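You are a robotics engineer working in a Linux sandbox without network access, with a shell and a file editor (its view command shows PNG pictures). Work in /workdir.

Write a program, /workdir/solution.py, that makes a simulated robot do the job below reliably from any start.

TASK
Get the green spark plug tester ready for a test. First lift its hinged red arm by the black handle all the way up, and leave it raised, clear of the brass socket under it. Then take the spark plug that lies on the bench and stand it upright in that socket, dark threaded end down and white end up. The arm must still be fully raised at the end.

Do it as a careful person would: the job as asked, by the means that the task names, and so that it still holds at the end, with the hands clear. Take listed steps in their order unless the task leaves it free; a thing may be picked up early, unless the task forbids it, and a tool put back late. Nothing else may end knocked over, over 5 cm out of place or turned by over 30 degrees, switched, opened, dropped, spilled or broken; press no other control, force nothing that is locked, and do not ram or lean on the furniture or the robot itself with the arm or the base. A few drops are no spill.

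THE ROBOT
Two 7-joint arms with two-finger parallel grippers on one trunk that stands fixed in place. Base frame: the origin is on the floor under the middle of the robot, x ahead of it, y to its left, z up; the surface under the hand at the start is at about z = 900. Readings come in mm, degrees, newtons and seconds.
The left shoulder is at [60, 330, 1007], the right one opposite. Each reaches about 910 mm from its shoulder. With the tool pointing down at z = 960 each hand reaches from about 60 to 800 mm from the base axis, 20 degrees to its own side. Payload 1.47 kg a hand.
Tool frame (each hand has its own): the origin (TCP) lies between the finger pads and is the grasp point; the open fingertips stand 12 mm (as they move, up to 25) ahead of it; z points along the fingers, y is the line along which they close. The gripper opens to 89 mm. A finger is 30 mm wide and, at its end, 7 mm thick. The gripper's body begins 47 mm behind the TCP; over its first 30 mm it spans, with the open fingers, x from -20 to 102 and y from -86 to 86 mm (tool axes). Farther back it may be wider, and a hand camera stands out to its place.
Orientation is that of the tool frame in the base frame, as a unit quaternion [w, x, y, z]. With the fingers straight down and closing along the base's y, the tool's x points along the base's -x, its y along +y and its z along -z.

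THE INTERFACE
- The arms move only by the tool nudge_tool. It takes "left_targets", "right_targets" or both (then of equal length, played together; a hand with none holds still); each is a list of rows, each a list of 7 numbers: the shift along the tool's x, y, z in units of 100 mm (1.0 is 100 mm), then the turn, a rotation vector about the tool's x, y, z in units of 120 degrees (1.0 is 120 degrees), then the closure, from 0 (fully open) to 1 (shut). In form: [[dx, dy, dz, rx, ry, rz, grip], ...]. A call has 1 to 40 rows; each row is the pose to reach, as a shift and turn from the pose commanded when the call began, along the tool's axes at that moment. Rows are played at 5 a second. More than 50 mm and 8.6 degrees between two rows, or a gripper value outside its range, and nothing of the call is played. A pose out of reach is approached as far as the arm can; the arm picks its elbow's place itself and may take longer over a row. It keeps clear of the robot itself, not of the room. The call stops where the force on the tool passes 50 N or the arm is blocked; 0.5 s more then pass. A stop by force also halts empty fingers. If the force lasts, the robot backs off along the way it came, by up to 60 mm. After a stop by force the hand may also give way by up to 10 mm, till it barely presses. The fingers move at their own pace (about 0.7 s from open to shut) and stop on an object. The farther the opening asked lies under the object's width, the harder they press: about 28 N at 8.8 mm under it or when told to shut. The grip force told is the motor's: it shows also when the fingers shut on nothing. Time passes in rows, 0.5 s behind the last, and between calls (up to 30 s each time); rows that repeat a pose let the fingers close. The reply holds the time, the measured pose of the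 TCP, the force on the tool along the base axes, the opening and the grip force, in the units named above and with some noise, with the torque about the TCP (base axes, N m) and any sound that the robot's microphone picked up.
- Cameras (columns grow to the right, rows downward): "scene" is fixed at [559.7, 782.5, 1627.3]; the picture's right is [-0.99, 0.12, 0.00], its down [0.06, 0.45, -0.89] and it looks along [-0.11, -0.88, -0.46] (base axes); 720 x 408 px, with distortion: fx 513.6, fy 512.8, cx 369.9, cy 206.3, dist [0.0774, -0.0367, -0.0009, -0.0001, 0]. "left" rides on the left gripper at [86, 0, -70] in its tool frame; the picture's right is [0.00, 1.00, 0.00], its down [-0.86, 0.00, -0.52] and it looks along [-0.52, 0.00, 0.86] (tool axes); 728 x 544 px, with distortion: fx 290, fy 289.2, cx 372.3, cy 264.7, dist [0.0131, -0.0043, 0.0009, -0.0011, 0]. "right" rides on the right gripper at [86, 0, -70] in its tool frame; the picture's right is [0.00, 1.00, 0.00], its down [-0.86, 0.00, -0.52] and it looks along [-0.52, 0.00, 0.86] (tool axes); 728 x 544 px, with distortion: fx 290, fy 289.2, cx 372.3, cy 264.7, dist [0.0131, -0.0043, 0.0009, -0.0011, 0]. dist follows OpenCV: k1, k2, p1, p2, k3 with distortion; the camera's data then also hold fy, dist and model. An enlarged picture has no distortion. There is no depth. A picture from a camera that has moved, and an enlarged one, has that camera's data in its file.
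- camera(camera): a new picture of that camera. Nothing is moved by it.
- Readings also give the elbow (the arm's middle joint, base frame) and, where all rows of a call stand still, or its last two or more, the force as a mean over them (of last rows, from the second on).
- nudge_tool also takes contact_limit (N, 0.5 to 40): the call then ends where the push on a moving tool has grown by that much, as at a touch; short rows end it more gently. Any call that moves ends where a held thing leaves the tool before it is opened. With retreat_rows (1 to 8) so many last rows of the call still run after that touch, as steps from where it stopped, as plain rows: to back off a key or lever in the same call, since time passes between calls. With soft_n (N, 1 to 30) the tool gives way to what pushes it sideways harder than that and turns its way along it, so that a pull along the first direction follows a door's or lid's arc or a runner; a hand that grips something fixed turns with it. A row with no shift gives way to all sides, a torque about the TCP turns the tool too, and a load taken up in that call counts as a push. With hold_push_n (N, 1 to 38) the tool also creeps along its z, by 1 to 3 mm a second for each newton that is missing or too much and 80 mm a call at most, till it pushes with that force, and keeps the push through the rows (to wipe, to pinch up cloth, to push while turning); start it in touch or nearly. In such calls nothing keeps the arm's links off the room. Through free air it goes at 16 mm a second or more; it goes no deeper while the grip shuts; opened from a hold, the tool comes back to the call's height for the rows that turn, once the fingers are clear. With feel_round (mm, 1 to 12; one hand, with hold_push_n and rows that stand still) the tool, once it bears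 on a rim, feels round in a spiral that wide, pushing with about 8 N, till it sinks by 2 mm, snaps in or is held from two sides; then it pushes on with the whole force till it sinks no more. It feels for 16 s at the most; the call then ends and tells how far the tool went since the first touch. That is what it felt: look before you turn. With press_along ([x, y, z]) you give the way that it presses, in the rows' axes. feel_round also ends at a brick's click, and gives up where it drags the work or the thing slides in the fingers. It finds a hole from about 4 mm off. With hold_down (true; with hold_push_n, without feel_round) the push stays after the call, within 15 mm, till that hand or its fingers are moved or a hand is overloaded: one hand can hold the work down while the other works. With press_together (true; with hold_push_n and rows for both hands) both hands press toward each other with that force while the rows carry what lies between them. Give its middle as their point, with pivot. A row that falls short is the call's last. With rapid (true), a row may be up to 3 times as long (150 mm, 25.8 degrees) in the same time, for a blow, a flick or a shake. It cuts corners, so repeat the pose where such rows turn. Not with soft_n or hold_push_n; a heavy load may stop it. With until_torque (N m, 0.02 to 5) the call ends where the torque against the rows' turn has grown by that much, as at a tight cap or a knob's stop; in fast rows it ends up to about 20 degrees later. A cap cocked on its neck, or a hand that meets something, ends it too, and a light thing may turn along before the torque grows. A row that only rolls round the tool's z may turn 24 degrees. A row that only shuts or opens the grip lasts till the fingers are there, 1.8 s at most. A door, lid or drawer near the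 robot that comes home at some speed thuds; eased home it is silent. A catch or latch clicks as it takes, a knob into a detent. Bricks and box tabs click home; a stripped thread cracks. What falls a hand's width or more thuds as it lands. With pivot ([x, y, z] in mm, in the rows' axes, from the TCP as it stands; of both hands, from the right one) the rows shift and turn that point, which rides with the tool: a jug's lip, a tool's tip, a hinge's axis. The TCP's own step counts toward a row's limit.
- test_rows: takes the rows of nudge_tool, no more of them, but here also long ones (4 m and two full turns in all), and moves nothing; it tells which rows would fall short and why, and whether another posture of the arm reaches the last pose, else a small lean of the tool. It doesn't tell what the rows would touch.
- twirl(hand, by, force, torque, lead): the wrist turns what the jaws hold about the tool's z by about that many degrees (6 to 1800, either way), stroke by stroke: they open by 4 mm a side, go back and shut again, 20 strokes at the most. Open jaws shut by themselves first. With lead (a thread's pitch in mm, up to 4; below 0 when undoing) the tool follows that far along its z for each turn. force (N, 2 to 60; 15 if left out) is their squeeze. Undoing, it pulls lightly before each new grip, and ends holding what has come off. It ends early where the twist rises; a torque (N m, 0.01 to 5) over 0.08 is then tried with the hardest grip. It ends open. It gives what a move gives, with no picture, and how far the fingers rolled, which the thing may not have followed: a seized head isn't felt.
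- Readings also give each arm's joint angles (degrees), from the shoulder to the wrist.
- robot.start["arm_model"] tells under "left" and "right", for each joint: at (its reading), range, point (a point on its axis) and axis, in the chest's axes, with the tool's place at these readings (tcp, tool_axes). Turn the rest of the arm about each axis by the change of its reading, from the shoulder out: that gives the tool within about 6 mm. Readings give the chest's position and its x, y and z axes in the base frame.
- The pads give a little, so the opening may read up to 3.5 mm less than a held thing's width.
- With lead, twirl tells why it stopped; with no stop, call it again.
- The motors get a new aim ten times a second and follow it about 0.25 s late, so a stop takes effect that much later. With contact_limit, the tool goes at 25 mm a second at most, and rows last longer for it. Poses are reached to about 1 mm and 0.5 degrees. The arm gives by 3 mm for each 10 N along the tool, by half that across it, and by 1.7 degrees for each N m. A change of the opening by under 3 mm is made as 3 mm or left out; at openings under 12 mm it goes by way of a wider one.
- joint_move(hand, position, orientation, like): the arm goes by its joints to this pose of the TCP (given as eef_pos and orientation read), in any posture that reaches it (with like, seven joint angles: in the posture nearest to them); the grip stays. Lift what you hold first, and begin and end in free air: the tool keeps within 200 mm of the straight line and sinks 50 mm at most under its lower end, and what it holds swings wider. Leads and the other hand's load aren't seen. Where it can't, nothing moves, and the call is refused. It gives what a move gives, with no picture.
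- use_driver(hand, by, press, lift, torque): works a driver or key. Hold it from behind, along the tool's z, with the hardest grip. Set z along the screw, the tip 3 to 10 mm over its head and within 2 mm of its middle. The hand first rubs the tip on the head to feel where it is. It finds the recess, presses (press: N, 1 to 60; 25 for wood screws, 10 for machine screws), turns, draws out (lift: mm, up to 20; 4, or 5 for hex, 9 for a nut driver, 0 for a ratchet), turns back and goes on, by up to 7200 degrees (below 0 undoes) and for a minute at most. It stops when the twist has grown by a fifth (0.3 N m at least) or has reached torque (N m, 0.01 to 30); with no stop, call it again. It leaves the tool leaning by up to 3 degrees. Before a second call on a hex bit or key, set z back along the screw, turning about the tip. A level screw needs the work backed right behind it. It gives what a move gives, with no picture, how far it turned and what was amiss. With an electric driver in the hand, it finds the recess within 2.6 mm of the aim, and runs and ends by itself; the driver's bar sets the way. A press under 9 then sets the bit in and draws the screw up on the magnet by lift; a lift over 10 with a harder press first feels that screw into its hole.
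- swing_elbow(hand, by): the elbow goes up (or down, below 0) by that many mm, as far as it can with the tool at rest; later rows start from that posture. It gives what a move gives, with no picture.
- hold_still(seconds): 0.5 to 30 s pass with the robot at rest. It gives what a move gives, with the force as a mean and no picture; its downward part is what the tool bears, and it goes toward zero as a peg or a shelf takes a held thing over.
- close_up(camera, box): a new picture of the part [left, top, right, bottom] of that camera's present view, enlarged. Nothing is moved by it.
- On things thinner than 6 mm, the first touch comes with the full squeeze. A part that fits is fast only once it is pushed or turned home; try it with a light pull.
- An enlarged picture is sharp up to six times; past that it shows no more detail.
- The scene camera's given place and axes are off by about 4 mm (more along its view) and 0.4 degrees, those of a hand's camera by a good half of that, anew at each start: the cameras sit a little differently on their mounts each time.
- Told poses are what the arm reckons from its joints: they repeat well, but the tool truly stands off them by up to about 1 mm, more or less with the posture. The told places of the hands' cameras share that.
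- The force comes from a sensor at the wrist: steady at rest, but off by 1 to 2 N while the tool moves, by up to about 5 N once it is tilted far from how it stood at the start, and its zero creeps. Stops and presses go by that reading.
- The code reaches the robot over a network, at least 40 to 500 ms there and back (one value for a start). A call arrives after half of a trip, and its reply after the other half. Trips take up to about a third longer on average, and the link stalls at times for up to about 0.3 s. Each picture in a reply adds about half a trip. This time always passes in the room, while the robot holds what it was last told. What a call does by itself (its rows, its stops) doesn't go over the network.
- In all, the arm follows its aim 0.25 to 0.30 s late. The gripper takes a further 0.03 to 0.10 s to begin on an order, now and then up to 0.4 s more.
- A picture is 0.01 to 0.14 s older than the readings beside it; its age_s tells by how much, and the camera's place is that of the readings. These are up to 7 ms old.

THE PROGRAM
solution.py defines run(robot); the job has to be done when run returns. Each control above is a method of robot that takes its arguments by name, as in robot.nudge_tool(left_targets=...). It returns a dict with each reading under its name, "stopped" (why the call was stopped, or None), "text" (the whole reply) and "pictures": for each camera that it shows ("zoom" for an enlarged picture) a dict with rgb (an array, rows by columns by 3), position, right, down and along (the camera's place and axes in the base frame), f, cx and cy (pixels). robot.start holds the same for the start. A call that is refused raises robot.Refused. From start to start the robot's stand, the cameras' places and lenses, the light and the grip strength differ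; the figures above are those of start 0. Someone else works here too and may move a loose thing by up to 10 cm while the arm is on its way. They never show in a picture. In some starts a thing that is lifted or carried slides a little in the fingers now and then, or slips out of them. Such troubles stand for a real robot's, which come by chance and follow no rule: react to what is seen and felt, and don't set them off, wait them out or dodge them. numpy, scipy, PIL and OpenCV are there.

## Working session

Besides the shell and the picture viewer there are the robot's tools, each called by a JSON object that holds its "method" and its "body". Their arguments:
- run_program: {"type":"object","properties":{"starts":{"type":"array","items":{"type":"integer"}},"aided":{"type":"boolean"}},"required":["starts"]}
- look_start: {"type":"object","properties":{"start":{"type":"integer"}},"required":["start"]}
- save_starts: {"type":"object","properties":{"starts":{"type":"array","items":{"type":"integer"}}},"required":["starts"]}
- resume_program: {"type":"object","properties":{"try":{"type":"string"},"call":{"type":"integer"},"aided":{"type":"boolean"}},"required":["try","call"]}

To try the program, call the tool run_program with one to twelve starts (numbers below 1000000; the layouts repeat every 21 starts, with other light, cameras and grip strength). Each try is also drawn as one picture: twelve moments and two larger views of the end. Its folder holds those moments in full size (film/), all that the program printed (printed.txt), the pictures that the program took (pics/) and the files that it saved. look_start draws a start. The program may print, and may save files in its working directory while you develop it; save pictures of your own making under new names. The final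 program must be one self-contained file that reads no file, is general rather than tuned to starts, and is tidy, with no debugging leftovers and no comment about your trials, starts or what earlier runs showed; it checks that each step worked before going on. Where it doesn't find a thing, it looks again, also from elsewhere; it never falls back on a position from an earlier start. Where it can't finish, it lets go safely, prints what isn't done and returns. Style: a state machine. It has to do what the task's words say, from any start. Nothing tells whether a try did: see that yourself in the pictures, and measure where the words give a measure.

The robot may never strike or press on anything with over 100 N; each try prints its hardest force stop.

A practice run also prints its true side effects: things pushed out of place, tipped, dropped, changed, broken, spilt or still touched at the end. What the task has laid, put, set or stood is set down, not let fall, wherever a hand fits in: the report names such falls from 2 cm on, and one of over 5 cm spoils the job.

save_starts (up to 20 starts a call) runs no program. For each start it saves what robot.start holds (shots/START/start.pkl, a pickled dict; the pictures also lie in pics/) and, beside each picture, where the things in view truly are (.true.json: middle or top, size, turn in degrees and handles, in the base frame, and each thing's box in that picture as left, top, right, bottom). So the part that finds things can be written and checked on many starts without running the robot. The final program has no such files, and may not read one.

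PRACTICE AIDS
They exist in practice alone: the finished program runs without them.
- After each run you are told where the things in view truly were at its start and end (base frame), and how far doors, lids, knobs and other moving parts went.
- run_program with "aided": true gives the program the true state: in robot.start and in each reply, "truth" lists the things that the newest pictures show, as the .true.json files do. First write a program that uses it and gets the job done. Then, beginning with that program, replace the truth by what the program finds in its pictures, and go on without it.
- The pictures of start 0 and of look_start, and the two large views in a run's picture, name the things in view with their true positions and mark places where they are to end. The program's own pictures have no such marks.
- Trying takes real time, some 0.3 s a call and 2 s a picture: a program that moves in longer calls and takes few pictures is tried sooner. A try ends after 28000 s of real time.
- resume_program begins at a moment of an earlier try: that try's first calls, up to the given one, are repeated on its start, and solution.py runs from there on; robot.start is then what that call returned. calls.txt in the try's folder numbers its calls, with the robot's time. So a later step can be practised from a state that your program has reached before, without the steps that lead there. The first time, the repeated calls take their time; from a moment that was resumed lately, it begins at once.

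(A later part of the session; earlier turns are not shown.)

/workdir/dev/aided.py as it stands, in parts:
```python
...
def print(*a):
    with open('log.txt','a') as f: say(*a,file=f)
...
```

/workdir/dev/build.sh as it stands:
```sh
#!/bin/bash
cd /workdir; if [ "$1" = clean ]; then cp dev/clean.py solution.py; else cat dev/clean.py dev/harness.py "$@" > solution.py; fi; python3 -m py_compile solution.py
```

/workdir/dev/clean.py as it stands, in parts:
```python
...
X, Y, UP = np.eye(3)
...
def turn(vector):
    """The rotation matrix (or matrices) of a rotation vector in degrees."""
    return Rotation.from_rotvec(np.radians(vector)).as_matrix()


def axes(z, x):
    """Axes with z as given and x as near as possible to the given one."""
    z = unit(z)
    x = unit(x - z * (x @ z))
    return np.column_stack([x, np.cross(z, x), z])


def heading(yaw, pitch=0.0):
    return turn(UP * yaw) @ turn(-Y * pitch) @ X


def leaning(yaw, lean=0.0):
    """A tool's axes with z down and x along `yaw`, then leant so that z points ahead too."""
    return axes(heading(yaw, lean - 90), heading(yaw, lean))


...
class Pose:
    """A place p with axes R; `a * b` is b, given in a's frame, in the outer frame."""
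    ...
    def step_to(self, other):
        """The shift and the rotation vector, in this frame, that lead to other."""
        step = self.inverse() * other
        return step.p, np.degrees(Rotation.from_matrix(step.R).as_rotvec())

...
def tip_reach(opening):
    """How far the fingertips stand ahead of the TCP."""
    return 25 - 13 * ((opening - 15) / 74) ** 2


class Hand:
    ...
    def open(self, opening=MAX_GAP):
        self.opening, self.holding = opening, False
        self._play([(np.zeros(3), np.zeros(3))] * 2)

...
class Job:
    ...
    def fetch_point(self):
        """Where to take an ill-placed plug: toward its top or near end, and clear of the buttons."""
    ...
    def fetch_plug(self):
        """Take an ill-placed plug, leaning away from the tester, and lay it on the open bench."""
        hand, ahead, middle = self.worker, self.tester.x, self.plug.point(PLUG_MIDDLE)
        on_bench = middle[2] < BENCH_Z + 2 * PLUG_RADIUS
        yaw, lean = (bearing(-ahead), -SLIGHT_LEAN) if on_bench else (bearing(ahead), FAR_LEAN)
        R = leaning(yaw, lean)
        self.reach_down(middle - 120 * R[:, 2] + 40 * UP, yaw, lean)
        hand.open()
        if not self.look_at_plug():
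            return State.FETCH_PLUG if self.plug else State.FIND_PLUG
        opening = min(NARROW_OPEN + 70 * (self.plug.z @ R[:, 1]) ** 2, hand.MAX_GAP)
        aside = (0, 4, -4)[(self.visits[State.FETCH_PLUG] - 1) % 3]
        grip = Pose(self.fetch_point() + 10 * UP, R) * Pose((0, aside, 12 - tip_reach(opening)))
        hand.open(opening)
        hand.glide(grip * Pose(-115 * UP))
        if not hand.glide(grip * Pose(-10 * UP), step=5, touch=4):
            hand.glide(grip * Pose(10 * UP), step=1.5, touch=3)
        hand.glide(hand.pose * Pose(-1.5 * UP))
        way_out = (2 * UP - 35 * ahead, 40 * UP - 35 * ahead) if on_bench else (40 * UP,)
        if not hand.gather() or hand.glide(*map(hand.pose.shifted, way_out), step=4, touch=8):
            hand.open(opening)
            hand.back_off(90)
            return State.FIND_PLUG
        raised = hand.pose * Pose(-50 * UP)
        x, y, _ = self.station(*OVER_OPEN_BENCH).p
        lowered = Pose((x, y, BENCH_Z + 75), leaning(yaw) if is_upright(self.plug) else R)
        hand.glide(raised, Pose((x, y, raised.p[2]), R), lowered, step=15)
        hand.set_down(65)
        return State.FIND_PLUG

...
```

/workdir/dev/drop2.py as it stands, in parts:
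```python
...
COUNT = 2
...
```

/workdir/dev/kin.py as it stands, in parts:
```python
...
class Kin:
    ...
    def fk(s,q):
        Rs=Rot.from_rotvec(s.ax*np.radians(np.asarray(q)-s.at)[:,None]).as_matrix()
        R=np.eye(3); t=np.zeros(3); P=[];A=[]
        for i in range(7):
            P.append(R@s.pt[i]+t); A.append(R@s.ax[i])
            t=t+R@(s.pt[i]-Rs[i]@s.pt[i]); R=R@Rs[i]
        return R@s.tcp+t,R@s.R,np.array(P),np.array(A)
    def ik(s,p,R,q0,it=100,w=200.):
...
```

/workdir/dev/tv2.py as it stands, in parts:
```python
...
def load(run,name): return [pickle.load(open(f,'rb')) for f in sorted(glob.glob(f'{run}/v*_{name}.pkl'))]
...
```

```bash
cd /workdir && ls dev; python3 - <<'E'
import pickle
s=pickle.load(open('shots/0/start.pkl','rb'))
m=s['arm_model']['right']
print(m if not isinstance(m,dict) else {k:v for k,v in m.items()})
E
grep -h -A6 '^CARRY_PLUG' runs/021_start105/log.txt | cut -c1-120
```

```text
aided.py
base.py
build.sh
clean.py
clean_v1.py
clean_v2.py
collect.py
drop.py
drop2.py
drop3.py
drop4.py
harness.py
kin.py
meas.py
p1.py
p2.py
p3.py
p4.py
p5.py
probe.py
resume.py
show.py
showv.py
stress.py
sum.sh
t1.py
t2.py
t3.py
t4.py
tv1.py
tv2.py
tv3.py
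tv4.py
tv5.py
tv6.py
tz.py
vis.py
{'at': [38.11, 2.19, 3.7, 40.73, -0.07, 136.96, -138.34], 'range': [[-175.0, 175.0], [-116.0, 118.0], [-175.0, 175.0], [-3.0, 181.0], [-175.0, 175.0], [-95.0, 178.0], [-175.0, 175.0]], 'point': [[60.0, -330.0, 0.0], [60.0, -330.0, 0.0], [68.8, -323.1, 292.8], [107.9, -288.1, 290.8], [239.9, -171.1, 594.4], [239.9, -171.1, 594.4], [296.7, -120.2, 497.6]], 'axis': [[0.0, 0.0, 1.0], [-0.6172, 0.7868, 0.0], [0.0301, 0.0236, 0.9993], [-0.6666, 0.7454, 0.0025], [0.5087, 0.4525, 0.7324], [-0.666, 0.746, 0.0017], [0.0005, 0.0027, -1.0]], 'slides': [False, False, False, False, False, False, False], 'tcp': [296.8, -119.8, 347.8], 'tool_axes': [[-1.0, -0.0018, -0.0005], [-0.0018, 1.0, 0.0027], [0.0005, 0.0027, -1.0]]}
CARRY_PLUG
  81.1   rows r [354.0, 62.9, 1026.8] F [0.1, 0.1, -0.7] gap 12.1 [50, 2, 3, 104, 0, 73, -36]  plug [353.0, 40.0, 1009.0
  85.2   jump r [459.2, -34.0, 1102.6] F [-0.5, 0.2, -0.8] gap 11.7 [3, -29, 26, 150, 146, 45, -141]  plug [470.0, -20.0
  89.2   rows l [603.5, 93.8, 1132.1] F [-1.4, 0.5, 0.6] gap 88.9 [-16, -10, 34, 126, 131, 30, -132]  plug [470.0, -19.0
  91.7   rows r [591.3, -155.8, 1111.3] F [-0.5, 0.1, -0.6] gap 11.7 [-9, -8, 12, 134, 119, 58, -134]  plug [602.0, -141
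         pic v09 right  plug [602.0, -141.0, 1088.0] 16.0 1 arm 95.0
      fit 1 0.78 [ 610.6 -136.8 1054.6] d [8.2 5.3 5.3] turn [0. 0. 0.]
```

```bash
cd /workdir && cat dev/kin.py | head -60
```

```text
import numpy as np
from scipy.spatial.transform import Rotation as Rot
class Kin:
    def __init__(s,start,h):
        m=start['arm_model'][h]; c=np.array(start['chest position']); A=np.array(start['chest axes']).T
        s.at=np.array(m['at']); s.lo,s.hi=np.array(m['range']).T
        s.pt=np.array(m['point'])@A.T+c; s.ax=np.array(m['axis'])@A.T; s.ax/=np.linalg.norm(s.ax,axis=1)[:,None]
        s.tcp=A@np.array(m['tcp'])+c; s.R=A@np.array(m['tool_axes']).T
    def fk(s,q):
        Rs=Rot.from_rotvec(s.ax*np.radians(np.asarray(q)-s.at)[:,None]).as_matrix()
        R=np.eye(3); t=np.zeros(3); P=[];A=[]
        for i in range(7):
            P.append(R@s.pt[i]+t); A.append(R@s.ax[i])
            t=t+R@(s.pt[i]-Rs[i]@s.pt[i]); R=R@Rs[i]
        return R@s.tcp+t,R@s.R,np.array(P),np.array(A)
    def ik(s,p,R,q0,it=100,w=200.):
        q=np.array(q0,float)
        for _ in range(it):
            pp,RR,P,A=s.fk(q)
            e=np.r_[p-pp,w*Rot.from_matrix(R@RR.T).as_rotvec()]
            if np.linalg.norm(e)<0.05: break
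            J=np.vstack([np.cross(A,pp-P).T,w*A.T])
            d=J.T@np.linalg.solve(J@J.T+np.eye(6)*100,e)
            d=np.degrees(d); d*=min(1,10/np.abs(d).max())
            q=np.clip(q+d,s.lo,s.hi)
        return q,np.linalg.norm(e[:3]),np.degrees(np.linalg.norm(e[3:])/w)
```

```bash
cd /workdir && cat > /tmp/fk.py <<'E'
import sys,pickle,numpy as np
sys.path.insert(0,'/workdir/dev')
from kin import Kin
from clean import *
np.set_printoptions(precision=0,suppress=True)
K=Kin(pickle.load(open('/workdir/shots/0/start.pkl','rb')),'right')
def path(a,b):
    for k in np.linspace(0,1,9):
        p,R,P,_=K.fk(np.array(a)*(1-k)+np.array(b)*k); print('  ',p,'z',R[:,2].round(2)*100,'elbow',P[3],'wrist',P[4])
path([50,2,3,104,0,73,-36],[3,-29,26,150,146,45,-141])
# cartesian pitch with IK continuation
for yaw0 in (0,50,90,130):
  for zend in (1030,):
    a=Pose((420,0,1000),leaning(yaw0)); b=Pose((460,-30,zend),axes(heading(50),UP))
    q,_,_=K.ik(a.p,a.R,[45,8,0,96,0,76,45-yaw0]); sh,ro=a.step_to(b); print('yaw0',yaw0)
    for k in np.linspace(0,1,31):
        P=a*Pose(sh*k,turn(ro*k)); q,e,er=K.ik(P.p,P.R,q)
        if round(k*30)%5==0: print('   ',q,round(e),round(er))
E
python3 /tmp/fk.py
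```

```text
   [ 357.   64. 1033.] z [   1.    2. -100.] elbow [  98. -280. 1298.] wrist [ 309.   -0. 1278.]
   [ 321.   81. 1037.] z [-18.  23. -96.] elbow [  87. -296. 1302.] wrist [ 312.  -29. 1270.]
   [ 302.   99. 1054.] z [-30.  46. -84.] elbow [  73. -310. 1304.] wrist [ 311.  -56. 1261.]
   [ 300.  112. 1078.] z [-31.  67. -67.] elbow [  56. -320. 1304.] wrist [ 307.  -81. 1249.]
   [ 317.  115. 1103.] z [-24.  84. -48.] elbow [  37. -327. 1304.] wrist [ 301. -105. 1236.]
   [ 348.  104. 1121.] z [ -7.  95. -31.] elbow [  17. -329. 1302.] wrist [ 294. -128. 1221.]
   [ 387.   75. 1129.] z [ 15.  98. -15.] elbow [  -3. -328. 1298.] wrist [ 285. -150. 1204.]
   [ 427.   29. 1125.] z [40. 92. -5.] elbow [ -23. -322. 1293.] wrist [ 275. -171. 1185.]
   [ 460.  -32. 1109.] z [64. 77.  1.] elbow [ -42. -312. 1286.] wrist [ 265. -192. 1165.]
yaw0 0
    [ 44.   2.  -1. 109.   0.  69.  42.] 0 0
    [ 44.  -8.  -1. 124.  -5.  49.  39.] 0 0
    [ 43. -16.  -1. 138. -12.  28.  37.] 0 0
    [ 37. -19.   0. 149. -21.   3.  37.] 0 0
    [ 13. -15.  18. 157. -23. -26.  31.] 0 0
    [  7.  -1.  21. 159. -19. -55.  13.] 0 0
    [  6.  16.  19. 154. -27. -78.   0.] 0 0
yaw0 50
    [ 44.   2.  -1. 109.   0.  69.  -8.] 0 0
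    [ 43.  -8.  -2. 124.   3.  49. -11.] 0 0
    [ 44. -15.  -4. 137.   9.  29. -17.] 0 0
    [ 54. -19. -13. 148.  23.   7. -32.] 0 0
    [ 97. -28. -51. 155.  29. -21. -47.] 0 0
    [119. -43. -78. 160.   9. -45. -48.] 0 0
    [131. -58. -96. 159. -12. -62. -54.] 0 0
yaw0 90
    [ 44.   2.  -1. 109.   0.  69. -48.] 0 0
    [ 42.  -7.  -3. 123.   9.  51. -50.] 0 0
    [ 43. -14.  -6. 135.  22.  34. -58.] 0 0
    [ 53. -18. -14. 144.  47.  17. -76.] 0 0
    [  73.  -21.  -31.  142.  104.    7. -129.] 0 0
    [  62.  -20.  -28.  145.  139.   25. -161.] 0 0
    [  59.  -18.  -30.  153.  153.   47. -171.] 0 0
yaw0 130
    [ 44.   2.  -1. 109.   0.  69. -88.] 0 0
    [ 41.  -5.  -4. 120.  14.  55. -90.] 0 0
    [ 41. -12.  -7. 131.  32.  42. -96.] 0 0
    [  45.  -16.  -12.  139.   58.   31. -109.] 0 0
    [  51.  -18.  -17.  143.   94.   26. -133.] 0 0
    [  50.  -18.  -19.  147.  128.   33. -156.] 0 0
    [  49.  -17.  -19.  153.  153.   48. -167.] 0 0
```

```bash
cd /workdir && cat >> dev/drop2.py <<'E'
CASES = CASES[:4]; COUNT = 4
E
dev/build.sh dev/drop2.py
```

```text
(no output)
```

{"method": "run_program", "body": {"starts": [2,14], "aided": true}}

```text
start 2: the program ran to its end; ended at 525 s after 241 calls; force stops 0; side effects: none; picture: runs/028_start2/film.png
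truly, at the start (base frame, mm): plug lead arm middle [792.0, -50.0, 1108.0], turned to -0.0 degrees (shut 0.0, open 95.0); spark plug middle [400.0, -10.0, 909.0], turned 0.0 degrees; plug tester socket top [770.0, -50.0, 1020.0], turned -90.0 degrees; ball bearing middle [369.0, 507.0, 907.0], turned 147.0 degrees; gearwheel middle [459.0, 506.0, 914.0], turned 107.0 degrees; steel parts tray middle [600.0, 270.0, 910.0], turned -90.0 degrees; carburettor middle [583.0, 531.0, 941.0], turned -91.0 degrees
truly, at the end (base frame, mm): plug lead arm middle [865.0, -50.0, 1177.0], turned to 95.0 degrees (shut 0.0, open 95.0); spark plug middle [771.0, -50.0, 1060.0], turned 80.0 degrees; plug tester socket top [770.0, -50.0, 1020.0], turned -90.0 degrees; spark test button middle [697.0, -120.0, 945.0], slid to -0.0 (shut 0.0, open 5.0); tail bulb middle [600.0, -250.0, 925.0], turned 0.0 degrees; bulb tester dial middle [706.0, -360.0, 955.0], turned to 0.0 degrees (shut 0.0, open 120.0); plug blast button middle [697.0, 20.0, 945.0], slid to -0.0 (shut 0.0, open 5.0); bolt middle [566.0, -291.0, 906.0], turned -16.0 degrees; spanner middle [1023.0, -200.0, 1207.0], turned 180.0 degrees; steel parts tray middle [600.0, 270.0, 910.0], turned -90.0 degrees; spanner middle [1023.0, -343.0, 1207.0], turned 180.0 degrees; tank sealer tin middle [873.0, 266.0, 1500.0], turned -83.0 degrees; carburettor middle [583.0, 531.0, 941.0], turned -91.0 degrees; gearwheel middle [459.0, 506.0, 914.0], turned 107.0 degrees
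truly, parts that move: plug lead arm turns from 0 (shut) to 95 (open) degrees: -0 at the start, -0 to 95 on the way, 95 at the end; plug blast button slides from 0 (shut) to 5 (open) mm: -0 at the start, -0 to -0 on the way, -0 at the end; spark test button slides from 0 (shut) to 5 (open) mm: -0 at the start, -0 to -0 on the way, -0 at the end; bulb tester dial turns from 0 (shut) to 120 (open) degrees: 0 at the start, 0 to 0 on the way, 0 at the end; bulb test button slides from 0 (shut) to 5 (open) mm: -0 at the start, -0 to -0 on the way, -0 at the end
CARRY_PLUG: slipped 
CARRY_PLUG: slipped 
CARRY_PLUG: slipped 
CARRY_PLUG: slipped 
Done: the arm is fully raised and the spark plug stands in the socket.
find_tester measure_arm grip_handle raise_arm check_arm find inspect pick [stand,-45,-60,60] recover find fetch find inspect pick [stand,-200,-30,150] recover find fetch find inspect pick inspect inspect pick [stand,-30,-30,60] recover find fetch find inspect pick [stand,-140,-90,150] recover find fetch find inspect pick carry align seat check check_arm 524

start 14: the program ran to its end; ended at 473 s after 219 calls; force stops 0; side effects: none; picture: runs/028_start14/film.png
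truly, at the start (base frame, mm): plug lead arm middle [792.0, 0.0, 1108.0], turned to -0.0 degrees (shut 0.0, open 95.0); spark plug middle [400.0, 40.0, 909.0], turned 0.0 degrees; plug tester socket top [770.0, 0.0, 1020.0], turned -90.0 degrees
truly, at the end (base frame, mm): plug lead arm middle [865.0, 0.0, 1177.0], turned to 95.0 degrees (shut 0.0, open 95.0); spark plug middle [769.0, 0.0, 1060.0], turned 141.0 degrees; plug tester socket top [770.0, 0.0, 1020.0], turned -90.0 degrees; spark test button middle [697.0, -70.0, 945.0], slid to -0.0 (shut 0.0, open 5.0); tail bulb middle [600.0, -200.0, 925.0], turned 0.0 degrees; plug blast button middle [697.0, 70.0, 945.0], slid to -0.0 (shut 0.0, open 5.0); bulb tester dial middle [706.0, -310.0, 955.0], turned to 0.0 degrees (shut 0.0, open 120.0); bolt middle [566.0, -241.0, 906.0], turned -16.0 degrees; amber bulb middle [600.0, -310.0, 925.0], turned 0.0 degrees; bulb test button middle [707.0, -410.0, 945.0], slid to -0.0 (shut 0.0, open 5.0); bolt middle [587.0, -379.0, 906.0], turned -40.0 degrees; spanner middle [1023.0, -150.0, 1207.0], turned 180.0 degrees; steel parts tray middle [600.0, 320.0, 910.0], turned -90.0 degrees; spanner middle [1023.0, -293.0, 1207.0], turned 180.0 degrees; tank sealer tin middle [873.0, 316.0, 1500.0], turned -83.0 degrees; carburettor middle [583.0, 581.0, 941.0], turned -91.0 degrees
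truly, parts that move: plug lead arm turns from 0 (shut) to 95 (open) degrees: -0 at the start, -0 to 95 on the way, 95 at the end; plug blast button slides from 0 (shut) to 5 (open) mm: -0 at the start, -0 to -0 on the way, -0 at the end; spark test button slides from 0 (shut) to 5 (open) mm: -0 at the start, -0 to -0 on the way, -0 at the end; bulb tester dial turns from 0 (shut) to 120 (open) degrees: 0 at the start, 0 to 0 on the way, 0 at the end; bulb test button slides from 0 (shut) to 5 (open) mm: -0 at the start, -0 to -0 on the way, -0 at the end
CARRY_PLUG: slipped 
CARRY_PLUG: slipped 
CARRY_PLUG: slipped 
CARRY_PLUG: slipped 
Done: the arm is fully raised and the spark plug stands in the socket.
find_tester measure_arm grip_handle raise_arm check_arm find inspect pick [stand,-140,-90,150] recover find inspect pick [stand,-30,-30,60] recover find fetch find inspect pick inspect inspect pick [stand,-200,-30,150] recover find fetch find inspect pick [stand,-45,-60,60] recover find fetch find inspect pick carry align seat check check_arm 473
```

```bash
cd /workdir && python3 - <<'E'
s=open('dev/clean.py').read()
s=s.replace('''        grip = Pose(self.fetch_point() + 10 * UP, R) * Pose((0, aside, 12 - tip_reach(opening)))
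''','''        back = tip_reach(opening) - tip_reach(hand.MAX_GAP)
        grip = Pose(self.fetch_point() + 10 * UP, R) * Pose((0, aside, -back))
''')
s=s.replace('''        way_out = (2 * UP''','''        # On the bench it may lie under a button, so it is drawn out before it is lifted.
        way_out = (2 * UP''')
open('dev/clean.py','w').write(s)
E
dev/build.sh clean; diff dev/clean_v1.py solution.py; python3 -m pyflakes solution.py 2>/dev/null; awk 'length>112' solution.py | wc -l
```

```text
107c107
< CASE_FRONT, CASE_TOP = -155.0, -89.0
---
> BUTTONS_FRONT, CASE_FRONT, CASE_TOP = -169.0, -155.0, -89.0
350a351,355
> def tip_reach(opening):
>     """How far the fingertips stand ahead of the TCP."""
>     return 25 - 13 * ((opening - 15) / 74) ** 2
> 
> 
438a444,451
>     def gather(self):
>         """Grasp with the fingertips staying level: the hand draws back as they reach out."""
>         while self.opening > max(36, self.gap - 2):
>             back = tip_reach(self.opening - 12) - tip_reach(self.opening)
>             self.opening -= 12
>             self.glide(self.pose * Pose(-back * UP))
>         return self.grasp()
> 
486c499
< FETCH_LEAN = 42.0
---
> SLIGHT_LEAN, FAR_LEAN = 21.0, 42.0
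738c751
<         """Where to take an ill-placed plug: toward its top or near end, and clear of the case's front."""
---
>         """Where to take an ill-placed plug: toward its top or near end, and clear of the buttons."""
743c756
<             place[0] = min(place[0], CASE_FRONT - 27)
---
>             place[0] = min(place[0], BUTTONS_FRONT - 12)
747,750c760,765
<         """Take an ill-placed plug with the hand leaning, and lay it on the open bench."""
<         hand, yaw = self.worker, bearing(self.tester.x)
<         R = leaning(yaw, FETCH_LEAN)
<         self.reach_down(self.plug.point(PLUG_MIDDLE) - 120 * R[:, 2] + 40 * UP, yaw, FETCH_LEAN)
---
>         """Take an ill-placed plug, leaning away from the tester, and lay it on the open bench."""
>         hand, ahead, middle = self.worker, self.tester.x, self.plug.point(PLUG_MIDDLE)
>         on_bench = middle[2] < BENCH_Z + 2 * PLUG_RADIUS
>         yaw, lean = (bearing(-ahead), -SLIGHT_LEAN) if on_bench else (bearing(ahead), FAR_LEAN)
>         R = leaning(yaw, lean)
>         self.reach_down(middle - 120 * R[:, 2] + 40 * UP, yaw, lean)
754,755c769,772
<         grip = Pose(self.fetch_point() + 10 * UP, R)
<         opening = min(NARROW_OPEN + 70 * (self.plug.z @ grip.y) ** 2, hand.MAX_GAP)
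---
>         opening = min(NARROW_OPEN + 70 * (self.plug.z @ R[:, 1]) ** 2, hand.MAX_GAP)
>         aside = (0, 4, -4)[(self.visits[State.FETCH_PLUG] - 1) % 3]
>         back = tip_reach(opening) - tip_reach(hand.MAX_GAP)
>         grip = Pose(self.fetch_point() + 10 * UP, R) * Pose((0, aside, -back))
757,762c774,780
<         hand.glide(grip * Pose(-90 * UP))
<         if not hand.glide(grip.shifted(12 * UP), step=5, touch=4):
<             hand.glide(grip.shifted(-6 * UP), step=1.5, touch=3)
<         # The fingertips reach farther as they close, so leave them room for it.
<         hand.glide(hand.pose.shifted(np.interp(opening, (NARROW_OPEN, hand.MAX_GAP), (2, 7)) * UP))
<         if not hand.grasp() or hand.glide(hand.pose.shifted(40 * UP), step=4, touch=8):
---
>         hand.glide(grip * Pose(-115 * UP))
>         if not hand.glide(grip * Pose(-10 * UP), step=5, touch=4):
>             hand.glide(grip * Pose(10 * UP), step=1.5, touch=3)
>         hand.glide(hand.pose * Pose(-1.5 * UP))
>         # On the bench it may lie under a button, so it is drawn out before it is lifted.
>         way_out = (2 * UP - 35 * ahead, 40 * UP - 35 * ahead) if on_bench else (40 * UP,)
>         if not hand.gather() or hand.glide(*map(hand.pose.shifted, way_out), step=4, touch=8):
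0
```

{"method": "run_program", "body": {"starts": [113,114,115,116,117,118,119,120,121,122,123,124]}}

```text
start 113: the program ran to its end; ended at 118 s after 54 calls; force stops 0; side effects: none; picture: runs/029_start113/film.png
truly, at the start (base frame, mm): plug lead arm middle [792.0, -50.0, 1108.0], turned to -0.0 degrees (shut 0.0, open 95.0); spark plug middle [400.0, -10.0, 909.0], turned 0.0 degrees; plug tester socket top [770.0, -50.0, 1020.0], turned -90.0 degrees; ball bearing middle [369.0, 507.0, 907.0], turned 147.0 degrees; gearwheel middle [459.0, 506.0, 914.0], turned 107.0 degrees; steel parts tray middle [600.0, 270.0, 910.0], turned -90.0 degrees; carburettor middle [583.0, 531.0, 941.0], turned -91.0 degrees
truly, at the end (base frame, mm): plug lead arm middle [865.0, -50.0, 1177.0], turned to 95.0 degrees (shut 0.0, open 95.0); spark plug middle [770.0, -49.0, 1060.0], turned 20.0 degrees; plug tester socket top [770.0, -50.0, 1020.0], turned -90.0 degrees; spark test button middle [697.0, -120.0, 945.0], slid to -0.0 (shut 0.0, open 5.0); tail bulb middle [600.0, -250.0, 925.0], turned 0.0 degrees; plug blast button middle [697.0, 20.0, 945.0], slid to -0.0 (shut 0.0, open 5.0); bulb tester dial middle [706.0, -360.0, 955.0], turned to 0.0 degrees (shut 0.0, open 120.0); bolt middle [566.0, -291.0, 906.0], turned -16.0 degrees; amber bulb middle [600.0, -360.0, 925.0], turned 0.0 degrees; bulb test button middle [707.0, -460.0, 945.0], slid to -0.0 (shut 0.0, open 5.0); spanner middle [1023.0, -200.0, 1207.0], turned 180.0 degrees; steel parts tray middle [600.0, 270.0, 910.0], turned -90.0 degrees; spanner middle [1023.0, -343.0, 1207.0], turned 180.0 degrees; tank sealer tin middle [873.0, 266.0, 1500.0], turned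 -83.0 degrees; gummed carburettor middle [590.0, -550.0, 941.0], turned 90.0 degrees; carburettor middle [583.0, 531.0, 941.0], turned -91.0 degrees
truly, parts that move: plug lead arm turns from 0 (shut) to 95 (open) degrees: -0 at the start, -0 to 95 on the way, 95 at the end; plug blast button slides from 0 (shut) to 5 (open) mm: -0 at the start, -0 to -0 on the way, -0 at the end; spark test button slides from 0 (shut) to 5 (open) mm: -0 at the start, -0 to -0 on the way, -0 at the end; bulb tester dial turns from 0 (shut) to 120 (open) degrees: 0 at the start, 0 to 0 on the way, 0 at the end; bulb test button slides from 0 (shut) to 5 (open) mm: -0 at the start, -0 to -0 on the way, -0 at the end
Done: the arm is fully raised and the spark plug stands in the socket.

start 114: the program ran to its end; ended at 108 s after 54 calls; force stops 0; side effects: none; picture: runs/029_start114/film.png
truly, at the start (base frame, mm): plug lead arm middle [742.0, 0.0, 1108.0], turned to -0.0 degrees (shut 0.0, open 95.0); spark plug middle [350.0, 40.0, 909.0], turned 0.0 degrees; plug tester socket top [720.0, 0.0, 1020.0], turned -90.0 degrees
truly, at the end (base frame, mm): plug lead arm middle [815.0, 0.0, 1177.0], turned to 95.0 degrees (shut 0.0, open 95.0); spark plug middle [721.0, 0.0, 1060.0], turned 20.0 degrees; plug tester socket top [720.0, 0.0, 1020.0], turned -90.0 degrees; spark test button middle [647.0, -70.0, 945.0], slid to -0.0 (shut 0.0, open 5.0); tail bulb middle [550.0, -200.0, 925.0], turned 0.0 degrees; plug blast button middle [647.0, 70.0, 945.0], slid to -0.0 (shut 0.0, open 5.0); bulb tester dial middle [656.0, -310.0, 955.0], turned to 0.0 degrees (shut 0.0, open 120.0); bolt middle [516.0, -241.0, 906.0], turned -16.0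 degrees; amber bulb middle [550.0, -310.0, 925.0], turned 0.0 degrees; bulb test button middle [657.0, -410.0, 945.0], slid to -0.0 (shut 0.0, open 5.0); bolt middle [537.0, -379.0, 906.0], turned -40.0 degrees; spanner middle [973.0, -150.0, 1207.0], turned 180.0 degrees; steel parts tray middle [550.0, 320.0, 910.0], turned -90.0 degrees; spanner middle [973.0, -293.0, 1207.0], turned 180.0 degrees; carburettor middle [533.0, 581.0, 941.0], turned -91.0 degrees; tank sealer tin middle [823.0, 316.0, 1500.0], turned -83.0 degrees
truly, parts that move: plug lead arm turns from 0 (shut) to 95 (open) degrees: -0 at the start, -0 to 95 on the way, 95 at the end; plug blast button slides from 0 (shut) to 5 (open) mm: -0 at the start, -0 to -0 on the way, -0 at the end; spark test button slides from 0 (shut) to 5 (open) mm: -0 at the start, -0 to -0 on the way, -0 at the end; bulb tester dial turns from 0 (shut) to 120 (open) degrees: 0 at the start, 0 to 0 on the way, 0 at the end; bulb test button slides from 0 (shut) to 5 (open) mm: -0 at the start, -0 to -0 on the way, -0 at the end
Done: the arm is fully raised and the spark plug stands in the socket.

start 115: the program ran to its end; ended at 342 s after 167 calls; force stops 0; side effects: none; picture: runs/029_start115/film.png
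truly, at the start (base frame, mm): plug lead arm middle [792.0, 0.0, 1108.0], turned to -0.0 degrees (shut 0.0, open 95.0); spark plug middle [400.0, 40.0, 909.0], turned 0.0 degrees; plug tester socket top [770.0, 0.0, 1020.0], turned -90.0 degrees
truly, at the end (base frame, mm): plug lead arm middle [865.0, 0.0, 1177.0], turned to 95.0 degrees (shut 0.0, open 95.0); spark plug middle [770.0, 0.0, 1060.0], turned -95.0 degrees; plug tester socket top [770.0, 0.0, 1020.0], turned -90.0 degrees; spark test button middle [697.0, -70.0, 945.0], slid to -0.0 (shut 0.0, open 5.0); tail bulb middle [600.0, -200.0, 925.0], turned 0.0 degrees; plug blast button middle [697.0, 70.0, 945.0], slid to -0.0 (shut 0.0, open 5.0); bulb tester dial middle [706.0, -310.0, 955.0], turned to 0.0 degrees (shut 0.0, open 120.0); bolt middle [566.0, -241.0, 906.0], turned -16.0 degrees; amber bulb middle [600.0, -310.0, 925.0], turned 0.0 degrees; bulb test button middle [707.0, -410.0, 945.0], slid to -0.0 (shut 0.0, open 5.0); bolt middle [587.0, -379.0, 906.0], turned -40.0 degrees; spanner middle [1023.0, -150.0, 1207.0], turned 180.0 degrees; steel parts tray middle [600.0, 320.0, 910.0], turned -90.0 degrees; spanner middle [1023.0, -293.0, 1207.0], turned 180.0 degrees; tank sealer tin middle [873.0, 316.0, 1500.0], turned -83.0 degrees; carburettor middle [583.0, 581.0, 941.0], turned -91.0 degrees
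truly, parts that move: plug lead arm turns from 0 (shut) to 95 (open) degrees: -0 at the start, -0 to 95 on the way, 95 at the end; plug blast button slides from 0 (shut) to 5 (open) mm: -0 at the start, -0 to -0 on the way, -0 at the end; spark test button slides from 0 (shut) to 5 (open) mm: -0 at the start, -0 to -0 on the way, -0 at the end; bulb tester dial turns from 0 (shut) to 120 (open) degrees: 0 at the start, 0 to 0 on the way, 0 at the end; bulb test button slides from 0 (shut) to 5 (open) mm: -0 at the start, -0 to -0 on the way, -0 at the end
RAISE_ARM: blocked 
CARRY_PLUG: slipped 
CARRY_PLUG: slipped 
CARRY_PLUG: slipped 
CARRY_PLUG: slipped 
Done: the arm is fully raised and the spark plug stands in the socket.

start 116: the program ran to its end; ended at 103 s after 54 calls; force stops 0; side effects: none; picture: runs/029_start116/film.png
truly, at the start (base frame, mm): plug lead arm middle [792.0, -50.0, 1108.0], turned to -0.0 degrees (shut 0.0, open 95.0); spark plug middle [400.0, -10.0, 909.0], turned 0.0 degrees; plug tester socket top [770.0, -50.0, 1020.0], turned -90.0 degrees
truly, at the end (base frame, mm): plug lead arm middle [865.0, -50.0, 1177.0], turned to 95.0 degrees (shut 0.0, open 95.0); spark plug middle [771.0, -50.0, 1060.0], turned 20.0 degrees; plug tester socket top [770.0, -50.0, 1020.0], turned -90.0 degrees; spark test button middle [697.0, -120.0, 945.0], slid to -0.0 (shut 0.0, open 5.0); tail bulb middle [600.0, -250.0, 925.0], turned 0.0 degrees; bulb tester dial middle [706.0, -360.0, 955.0], turned to 0.0 degrees (shut 0.0, open 120.0); plug blast button middle [697.0, 20.0, 945.0], slid to -0.0 (shut 0.0, open 5.0); bolt middle [566.0, -291.0, 906.0], turned -16.0 degrees; amber bulb middle [600.0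, -360.0, 925.0], turned 0.0 degrees; bulb test button middle [707.0, -460.0, 945.0], slid to -0.0 (shut 0.0, open 5.0); bolt middle [587.0, -429.0, 906.0], turned -40.0 degrees; spanner middle [1023.0, -200.0, 1207.0], turned 180.0 degrees; steel parts tray middle [600.0, 270.0, 910.0], turned -90.0 degrees; spanner middle [1023.0, -343.0, 1207.0], turned 180.0 degrees; tank sealer tin middle [873.0, 266.0, 1500.0], turned -83.0 degrees; gummed carburettor middle [590.0, -550.0, 941.0], turned 90.0 degrees
truly, parts that move: plug lead arm turns from 0 (shut) to 95 (open) degrees: -0 at the start, -0 to 95 on the way, 95 at the end; plug blast button slides from 0 (shut) to 5 (open) mm: -0 at the start, -0 to -0 on the way, -0 at the end; spark test button slides from 0 (shut) to 5 (open) mm: -0 at the start, -0 to -0 on the way, -0 at the end; bulb tester dial turns from 0 (shut) to 120 (open) degrees: 0 at the start, 0 to 0 on the way, 0 at the end; bulb test button slides from 0 (shut) to 5 (open) mm: -0 at the start, -0 to -0 on the way, -0 at the end
Done: the arm is fully raised and the spark plug stands in the socket.

start 117: the program ran to its end; ended at 144 s after 73 calls; force stops 0; side effects: none; picture: runs/029_start117/film.png
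truly, at the start (base frame, mm): plug lead arm middle [792.0, 0.0, 1108.0], turned to -0.0 degrees (shut 0.0, open 95.0); spark plug middle [400.0, 40.0, 909.0], turned 0.0 degrees; plug tester socket top [770.0, 0.0, 1020.0], turned -90.0 degrees
truly, at the end (base frame, mm): plug lead arm middle [865.0, 0.0, 1177.0], turned to 95.0 degrees (shut 0.0, open 95.0); spark plug middle [770.0, 0.0, 1060.0], turned -40.0 degrees; plug tester socket top [770.0, 0.0, 1020.0], turned -90.0 degrees; spark test button middle [697.0, -70.0, 945.0], slid to -0.0 (shut 0.0, open 5.0); tail bulb middle [600.0, -200.0, 925.0], turned 0.0 degrees; plug blast button middle [697.0, 70.0, 945.0], slid to -0.0 (shut 0.0, open 5.0); bulb tester dial middle [706.0, -310.0, 955.0], turned to 0.0 degrees (shut 0.0, open 120.0); bolt middle [566.0, -241.0, 906.0], turned -16.0 degrees; amber bulb middle [600.0, -310.0, 925.0], turned 0.0 degrees; bulb test button middle [707.0, -410.0, 945.0], slid to -0.0 (shut 0.0, open 5.0); bolt middle [587.0, -379.0, 906.0], turned -40.0 degrees; spanner middle [1023.0, -150.0, 1207.0], turned 180.0 degrees; steel parts tray middle [600.0, 320.0, 910.0], turned -90.0 degrees; spanner middle [1023.0, -293.0, 1207.0], turned 180.0 degrees; tank sealer tin middle [873.0, 316.0, 1500.0], turned -83.0 degrees; carburettor middle [583.0, 581.0, 941.0], turned -91.0 degrees
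truly, parts that move: plug lead arm turns from 0 (shut) to 95 (open) degrees: -0 at the start, -0 to 95 on the way, 95 at the end; plug blast button slides from 0 (shut) to 5 (open) mm: -0 at the start, -0 to -0 on the way, -0 at the end; spark test button slides from 0 (shut) to 5 (open) mm: -0 at the start, -0 to -0 on the way, -0 at the end; bulb tester dial turns from 0 (shut) to 120 (open) degrees: 0 at the start, 0 to 0 on the way, 0 at the end; bulb test button slides from 0 (shut) to 5 (open) mm: -0 at the start, -0 to -0 on the way, -0 at the end
CARRY_PLUG: slipped 
Done: the arm is fully raised and the spark plug stands in the socket.

start 118: the program ran to its end; ended at 196 s after 99 calls; force stops 0; side effects: none; picture: runs/029_start118/film.png
truly, at the start (base frame, mm): plug lead arm middle [792.0, -50.0, 1108.0], turned to -0.0 degrees (shut 0.0, open 95.0); spark plug middle [400.0, -10.0, 909.0], turned 0.0 degrees; plug tester socket top [770.0, -50.0, 1020.0], turned -90.0 degrees
truly, at the end (base frame, mm): plug lead arm middle [865.0, -50.0, 1177.0], turned to 95.0 degrees (shut 0.0, open 95.0); spark plug middle [770.0, -49.0, 1060.0], turned 10.0 degrees; plug tester socket top [770.0, -50.0, 1020.0], turned -90.0 degrees; spark test button middle [697.0, -120.0, 945.0], slid to -0.0 (shut 0.0, open 5.0); tail bulb middle [600.0, -250.0, 925.0], turned 0.0 degrees; plug blast button middle [697.0, 20.0, 945.0], slid to -0.0 (shut 0.0, open 5.0); bulb tester dial middle [706.0, -360.0, 955.0], turned to 0.0 degrees (shut 0.0, open 120.0); bolt middle [566.0, -291.0, 906.0], turned -16.0 degrees; amber bulb middle [600.0, -360.0, 925.0], turned 0.0 degrees; bulb test button middle [707.0, -460.0, 945.0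], slid to -0.0 (shut 0.0, open 5.0); bolt middle [587.0, -429.0, 906.0], turned -40.0 degrees; spanner middle [1023.0, -200.0, 1207.0], turned 180.0 degrees; steel parts tray middle [600.0, 270.0, 910.0], turned -90.0 degrees; spanner middle [1023.0, -343.0, 1207.0], turned 180.0 degrees; tank sealer tin middle [873.0, 266.0, 1500.0], turned -83.0 degrees; carburettor middle [583.0, 531.0, 941.0], turned -91.0 degrees
truly, parts that move: plug lead arm turns from 0 (shut) to 95 (open) degrees: -0 at the start, -0 to 95 on the way, 95 at the end; plug blast button slides from 0 (shut) to 5 (open) mm: -0 at the start, -0 to -0 on the way, -0 at the end; spark test button slides from 0 (shut) to 5 (open) mm: -0 at the start, -0 to -0 on the way, -0 at the end; bulb tester dial turns from 0 (shut) to 120 (open) degrees: 0 at the start, 0 to 0 on the way, 0 at the end; bulb test button slides from 0 (shut) to 5 (open) mm: -0 at the start, -0 to -0 on the way, -0 at the end
CARRY_PLUG: slipped 
PUT_BACK_PLUG: slipped 
Done: the arm is fully raised and the spark plug stands in the socket.

start 119: the program ran to its end; ended at 120 s after 54 calls; force stops 0; side effects: none; picture: runs/029_start119/film.png
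truly, at the start (base frame, mm): plug lead arm middle [792.0, 0.0, 1108.0], turned to -0.0 degrees (shut 0.0, open 95.0); spark plug middle [400.0, 40.0, 909.0], turned 0.0 degrees; plug tester socket top [770.0, 0.0, 1020.0], turned -90.0 degrees
truly, at the end (base frame, mm): plug lead arm middle [865.0, 0.0, 1177.0], turned to 94.9 degrees (shut 0.0, open 95.0); spark plug middle [769.0, 0.0, 1060.0], turned 21.0 degrees; plug tester socket top [770.0, 0.0, 1020.0], turned -90.0 degrees; spark test button middle [697.0, -70.0, 945.0], slid to -0.0 (shut 0.0, open 5.0); tail bulb middle [600.0, -200.0, 925.0], turned 0.0 degrees; plug blast button middle [697.0, 70.0, 945.0], slid to -0.0 (shut 0.0, open 5.0); bulb tester dial middle [706.0, -310.0, 955.0], turned to 0.0 degrees (shut 0.0, open 120.0); bolt middle [566.0, -241.0, 906.0], turned -16.0 degrees; amber bulb middle [600.0, -310.0, 925.0], turned 0.0 degrees; bulb test button middle [707.0, -410.0, 945.0], slid to -0.0 (shut 0.0, open 5.0); bolt middle [587.0, -379.0, 906.0], turned -40.0 degrees; spanner middle [1023.0, -150.0, 1207.0], turned 180.0 degrees; steel parts tray middle [600.0, 320.0, 910.0], turned -90.0 degrees; spanner middle [1023.0, -293.0, 1207.0], turned 180.0 degrees; carburettor middle [583.0, 581.0, 941.0], turned -91.0 degrees; gummed carburettor middle [590.0, -500.0, 941.0], turned 90.0 degrees
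truly, parts that move: plug lead arm turns from 0 (shut) to 95 (open) degrees: -0 at the start, -0 to 95 on the way, 94.9 at the end; plug blast button slides from 0 (shut) to 5 (open) mm: -0 at the start, -0 to -0 on the way, -0 at the end; spark test button slides from 0 (shut) to 5 (open) mm: -0 at the start, -0 to -0 on the way, -0 at the end; bulb tester dial turns from 0 (shut) to 120 (open) degrees: 0 at the start, 0 to 0 on the way, 0 at the end; bulb test button slides from 0 (shut) to 5 (open) mm: -0 at the start, -0 to -0 on the way, -0 at the end
Done: the arm is fully raised and the spark plug stands in the socket.

start 120: the program ran to its end; ended at 113 s after 54 calls; force stops 0; side effects: none; picture: runs/029_start120/film.png
truly, at the start (base frame, mm): plug lead arm middle [792.0, -50.0, 1108.0], turned to -0.0 degrees (shut 0.0, open 95.0); spark plug middle [400.0, -10.0, 909.0], turned 0.0 degrees; plug tester socket top [770.0, -50.0, 1020.0], turned -90.0 degrees; gearwheel middle [459.0, 506.0, 914.0], turned 107.0 degrees; steel parts tray middle [600.0, 270.0, 910.0], turned -90.0 degrees; ball bearing middle [369.0, 507.0, 907.0], turned 147.0 degrees; carburettor middle [583.0, 531.0, 941.0], turned -91.0 degrees
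truly, at the end (base frame, mm): plug lead arm middle [865.0, -50.0, 1177.0], turned to 95.0 degrees (shut 0.0, open 95.0); spark plug middle [770.0, -51.0, 1060.0], turned 19.0 degrees; plug tester socket top [770.0, -50.0, 1020.0], turned -90.0 degrees; spark test button middle [697.0, -120.0, 945.0], slid to -0.0 (shut 0.0, open 5.0); tail bulb middle [600.0, -250.0, 925.0], turned 0.0 degrees; plug blast button middle [697.0, 20.0, 945.0], slid to -0.0 (shut 0.0, open 5.0); spanner middle [1023.0, -200.0, 1207.0], turned 180.0 degrees; steel parts tray middle [600.0, 270.0, 910.0], turned -90.0 degrees; spanner middle [1023.0, -343.0, 1207.0], turned 180.0 degrees; tank sealer tin middle [873.0, 266.0, 1500.0], turned -83.0 degrees; carburettor middle [583.0, 531.0, 941.0], turned -91.0 degrees; gearwheel middle [459.0, 506.0, 914.0], turned 107.0 degrees
truly, parts that move: plug lead arm turns from 0 (shut) to 95 (open) degrees: -0 at the start, -0 to 95 on the way, 95 at the end; plug blast button slides from 0 (shut) to 5 (open) mm: -0 at the start, -0 to -0 on the way, -0 at the end; spark test button slides from 0 (shut) to 5 (open) mm: -0 at the start, -0 to -0 on the way, -0 at the end; bulb tester dial turns from 0 (shut) to 120 (open) degrees: 0 at the start, 0 to 0 on the way, 0 at the end
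Done: the arm is fully raised and the spark plug stands in the socket.

start 121: the program ran to its end; ended at 110 s after 55 calls; force stops 0; side effects: none; picture: runs/029_start121/film.png
truly, at the start (base frame, mm): plug lead arm middle [792.0, -50.0, 1108.0], turned to -0.0 degrees (shut 0.0, open 95.0); spark plug middle [400.0, -10.0, 909.0], turned 0.0 degrees; plug tester socket top [770.0, -50.0, 1020.0], turned -90.0 degrees
truly, at the end (base frame, mm): plug lead arm middle [865.0, -50.0, 1177.0], turned to 95.0 degrees (shut 0.0, open 95.0); spark plug middle [771.0, -50.0, 1060.0], turned 20.0 degrees; plug tester socket top [770.0, -50.0, 1020.0], turned -90.0 degrees; spark test button middle [697.0, -120.0, 945.0], slid to -0.0 (shut 0.0, open 5.0); tail bulb middle [600.0, -250.0, 925.0], turned 0.0 degrees; plug blast button middle [697.0, 20.0, 945.0], slid to -0.0 (shut 0.0, open 5.0); bulb tester dial middle [706.0, -360.0, 955.0], turned to 0.0 degrees (shut 0.0, open 120.0); bolt middle [566.0, -291.0, 906.0], turned -16.0 degrees; amber bulb middle [600.0, -360.0, 925.0], turned 0.0 degrees; bulb test button middle [707.0, -460.0, 945.0], slid to -0.0 (shut 0.0, open 5.0); bolt middle [587.0, -429.0, 906.0], turned -40.0 degrees; spanner middle [1023.0, -200.0, 1207.0], turned 180.0 degrees; steel parts tray middle [600.0, 270.0, 910.0], turned -90.0 degrees; spanner middle [1023.0, -343.0, 1207.0], turned 180.0 degrees; tank sealer tin middle [873.0, 266.0, 1500.0], turned -83.0 degrees; carburettor middle [583.0, 531.0, 941.0], turned -91.0 degrees
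truly, parts that move: plug lead arm turns from 0 (shut) to 95 (open) degrees: -0 at the start, -0 to 95 on the way, 95 at the end; plug blast button slides from 0 (shut) to 5 (open) mm: -0 at the start, -0 to -0 on the way, -0 at the end; spark test button slides from 0 (shut) to 5 (open) mm: -0 at the start, -0 to -0 on the way, -0 at the end; bulb tester dial turns from 0 (shut) to 120 (open) degrees: 0 at the start, 0 to 0 on the way, 0 at the end; bulb test button slides from 0 (shut) to 5 (open) mm: -0 at the start, -0 to -0 on the way, -0 at the end
Done: the arm is fully raised and the spark plug stands in the socket.

start 122: the program ran to its end; ended at 102 s after 54 calls; force stops 0; side effects: none; picture: runs/029_start122/film.png
truly, at the start (base frame, mm): plug lead arm middle [792.0, -50.0, 1108.0], turned to -0.0 degrees (shut 0.0, open 95.0); spark plug middle [400.0, -10.0, 909.0], turned 0.0 degrees; plug tester socket top [770.0, -50.0, 1020.0], turned -90.0 degrees
truly, at the end (base frame, mm): plug lead arm middle [865.0, -50.0, 1177.0], turned to 95.0 degrees (shut 0.0, open 95.0); spark plug middle [770.0, -50.0, 1060.0], turned 19.0 degrees; plug tester socket top [770.0, -50.0, 1020.0], turned -90.0 degrees; spark test button middle [697.0, -120.0, 945.0], slid to -0.0 (shut 0.0, open 5.0); tail bulb middle [600.0, -250.0, 925.0], turned 0.0 degrees; bulb tester dial middle [706.0, -360.0, 955.0], turned to 0.0 degrees (shut 0.0, open 120.0); plug blast button middle [697.0, 20.0, 945.0], slid to -0.0 (shut 0.0, open 5.0); bolt middle [566.0, -291.0, 906.0], turned -16.0 degrees; amber bulb middle [600.0, -360.0, 925.0], turned 0.0 degrees; bulb test button middle [707.0, -460.0, 945.0], slid to -0.0 (shut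 0.0, open 5.0); bolt middle [587.0, -429.0, 906.0], turned -40.0 degrees; spanner middle [1023.0, -200.0, 1207.0], turned 180.0 degrees; steel parts tray middle [600.0, 270.0, 910.0], turned -90.0 degrees; spanner middle [1023.0, -343.0, 1207.0], turned 180.0 degrees; tank sealer tin middle [873.0, 266.0, 1500.0], turned -83.0 degrees; gummed carburettor middle [590.0, -550.0, 941.0], turned 90.0 degrees
truly, parts that move: plug lead arm turns from 0 (shut) to 95 (open) degrees: -0 at the start, -0 to 95 on the way, 95 at the end; plug blast button slides from 0 (shut) to 5 (open) mm: -0 at the start, -0 to -0 on the way, -0 at the end; spark test button slides from 0 (shut) to 5 (open) mm: -0 at the start, -0 to -0 on the way, -0 at the end; bulb tester dial turns from 0 (shut) to 120 (open) degrees: 0 at the start, 0 to 0 on the way, 0 at the end; bulb test button slides from 0 (shut) to 5 (open) mm: -0 at the start, -0 to -0 on the way, -0 at the end
Done: the arm is fully raised and the spark plug stands in the socket.

start 123: the program ran to its end; ended at 106 s after 54 calls; force stops 0; side effects: none; picture: runs/029_start123/film.png
truly, at the start (base frame, mm): plug lead arm middle [792.0, -50.0, 1108.0], turned to -0.0 degrees (shut 0.0, open 95.0); spark plug middle [400.0, -10.0, 909.0], turned 0.0 degrees; plug tester socket top [770.0, -50.0, 1020.0], turned -90.0 degrees; ball bearing middle [369.0, 507.0, 907.0], turned 147.0 degrees; gearwheel middle [459.0, 506.0, 914.0], turned 107.0 degrees; steel parts tray middle [600.0, 270.0, 910.0], turned -90.0 degrees; carburettor middle [583.0, 531.0, 941.0], turned -91.0 degrees
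truly, at the end (base frame, mm): plug lead arm middle [865.0, -50.0, 1177.0], turned to 95.0 degrees (shut 0.0, open 95.0); spark plug middle [770.0, -49.0, 1060.0], turned 20.0 degrees; plug tester socket top [770.0, -50.0, 1020.0], turned -90.0 degrees; spark test button middle [697.0, -120.0, 945.0], slid to -0.0 (shut 0.0, open 5.0); tail bulb middle [600.0, -250.0, 925.0], turned 0.0 degrees; plug blast button middle [697.0, 20.0, 945.0], slid to -0.0 (shut 0.0, open 5.0); bulb tester dial middle [706.0, -360.0, 955.0], turned to 0.0 degrees (shut 0.0, open 120.0); bolt middle [566.0, -291.0, 906.0], turned -16.0 degrees; amber bulb middle [600.0, -360.0, 925.0], turned 0.0 degrees; spanner middle [1023.0, -200.0, 1207.0], turned 180.0 degrees; steel parts tray middle [600.0, 270.0, 910.0], turned -90.0 degrees; spanner middle [1023.0, -343.0, 1207.0], turned 180.0 degrees; tank sealer tin middle [873.0, 266.0, 1500.0], turned -83.0 degrees; carburettor middle [583.0, 531.0, 941.0], turned -91.0 degrees; gearwheel middle [459.0, 506.0, 914.0], turned 107.0 degrees
truly, parts that move: plug lead arm turns from 0 (shut) to 95 (open) degrees: -0 at the start, -0 to 95 on the way, 95 at the end; plug blast button slides from 0 (shut) to 5 (open) mm: -0 at the start, -0 to -0 on the way, -0 at the end; spark test button slides from 0 (shut) to 5 (open) mm: -0 at the start, -0 to -0 on the way, -0 at the end; bulb tester dial turns from 0 (shut) to 120 (open) degrees: 0 at the start, 0 to 0 on the way, 0 at the end
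Done: the arm is fully raised and the spark plug stands in the socket.

start 124: the program ran to its end; ended at 127 s after 54 calls; force stops 0; side effects: none; picture: runs/029_start124/film.png
truly, at the start (base frame, mm): plug lead arm middle [792.0, -50.0, 1108.0], turned to -0.0 degrees (shut 0.0, open 95.0); spark plug middle [400.0, -10.0, 909.0], turned 0.0 degrees; plug tester socket top [770.0, -50.0, 1020.0], turned -90.0 degrees
truly, at the end (base frame, mm): plug lead arm middle [865.0, -50.0, 1177.0], turned to 94.9 degrees (shut 0.0, open 95.0); spark plug middle [770.0, -50.0, 1060.0], turned 20.0 degrees; plug tester socket top [770.0, -50.0, 1020.0], turned -90.0 degrees; spark test button middle [697.0, -120.0, 945.0], slid to -0.0 (shut 0.0, open 5.0); tail bulb middle [600.0, -250.0, 925.0], turned 0.0 degrees; bulb tester dial middle [706.0, -360.0, 955.0], turned to 0.0 degrees (shut 0.0, open 120.0); plug blast button middle [697.0, 20.0, 945.0], slid to -0.0 (shut 0.0, open 5.0); bolt middle [566.0, -291.0, 906.0], turned -16.0 degrees; amber bulb middle [600.0, -360.0, 925.0], turned 0.0 degrees; bulb test button middle [707.0, -460.0, 945.0], slid to -0.0 (shut 0.0, open 5.0); bolt middle [587.0, -429.0, 906.0], turned -40.0 degrees; spanner middle [1023.0, -200.0, 1207.0], turned 180.0 degrees; steel parts tray middle [600.0, 270.0, 910.0], turned -90.0 degrees; spanner middle [1023.0, -343.0, 1207.0], turned 180.0 degrees; tank sealer tin middle [873.0, 266.0, 1500.0], turned -83.0 degrees; gummed carburettor middle [590.0, -550.0, 941.0], turned 90.0 degrees
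truly, parts that move: plug lead arm turns from 0 (shut) to 95 (open) degrees: -0 at the start, -0 to 95 on the way, 94.9 at the end; plug blast button slides from 0 (shut) to 5 (open) mm: -0 at the start, -0 to -0 on the way, -0 at the end; spark test button slides from 0 (shut) to 5 (open) mm: -0 at the start, -0 to -0 on the way, -0 at the end; bulb tester dial turns from 0 (shut) to 120 (open) degrees: 0 at the start, 0 to 0 on the way, 0 at the end; bulb test button slides from 0 (shut) to 5 (open) mm: -0 at the start, -0 to -0 on the way, -0 at the end
Done: the arm is fully raised and the spark plug stands in the socket.
```

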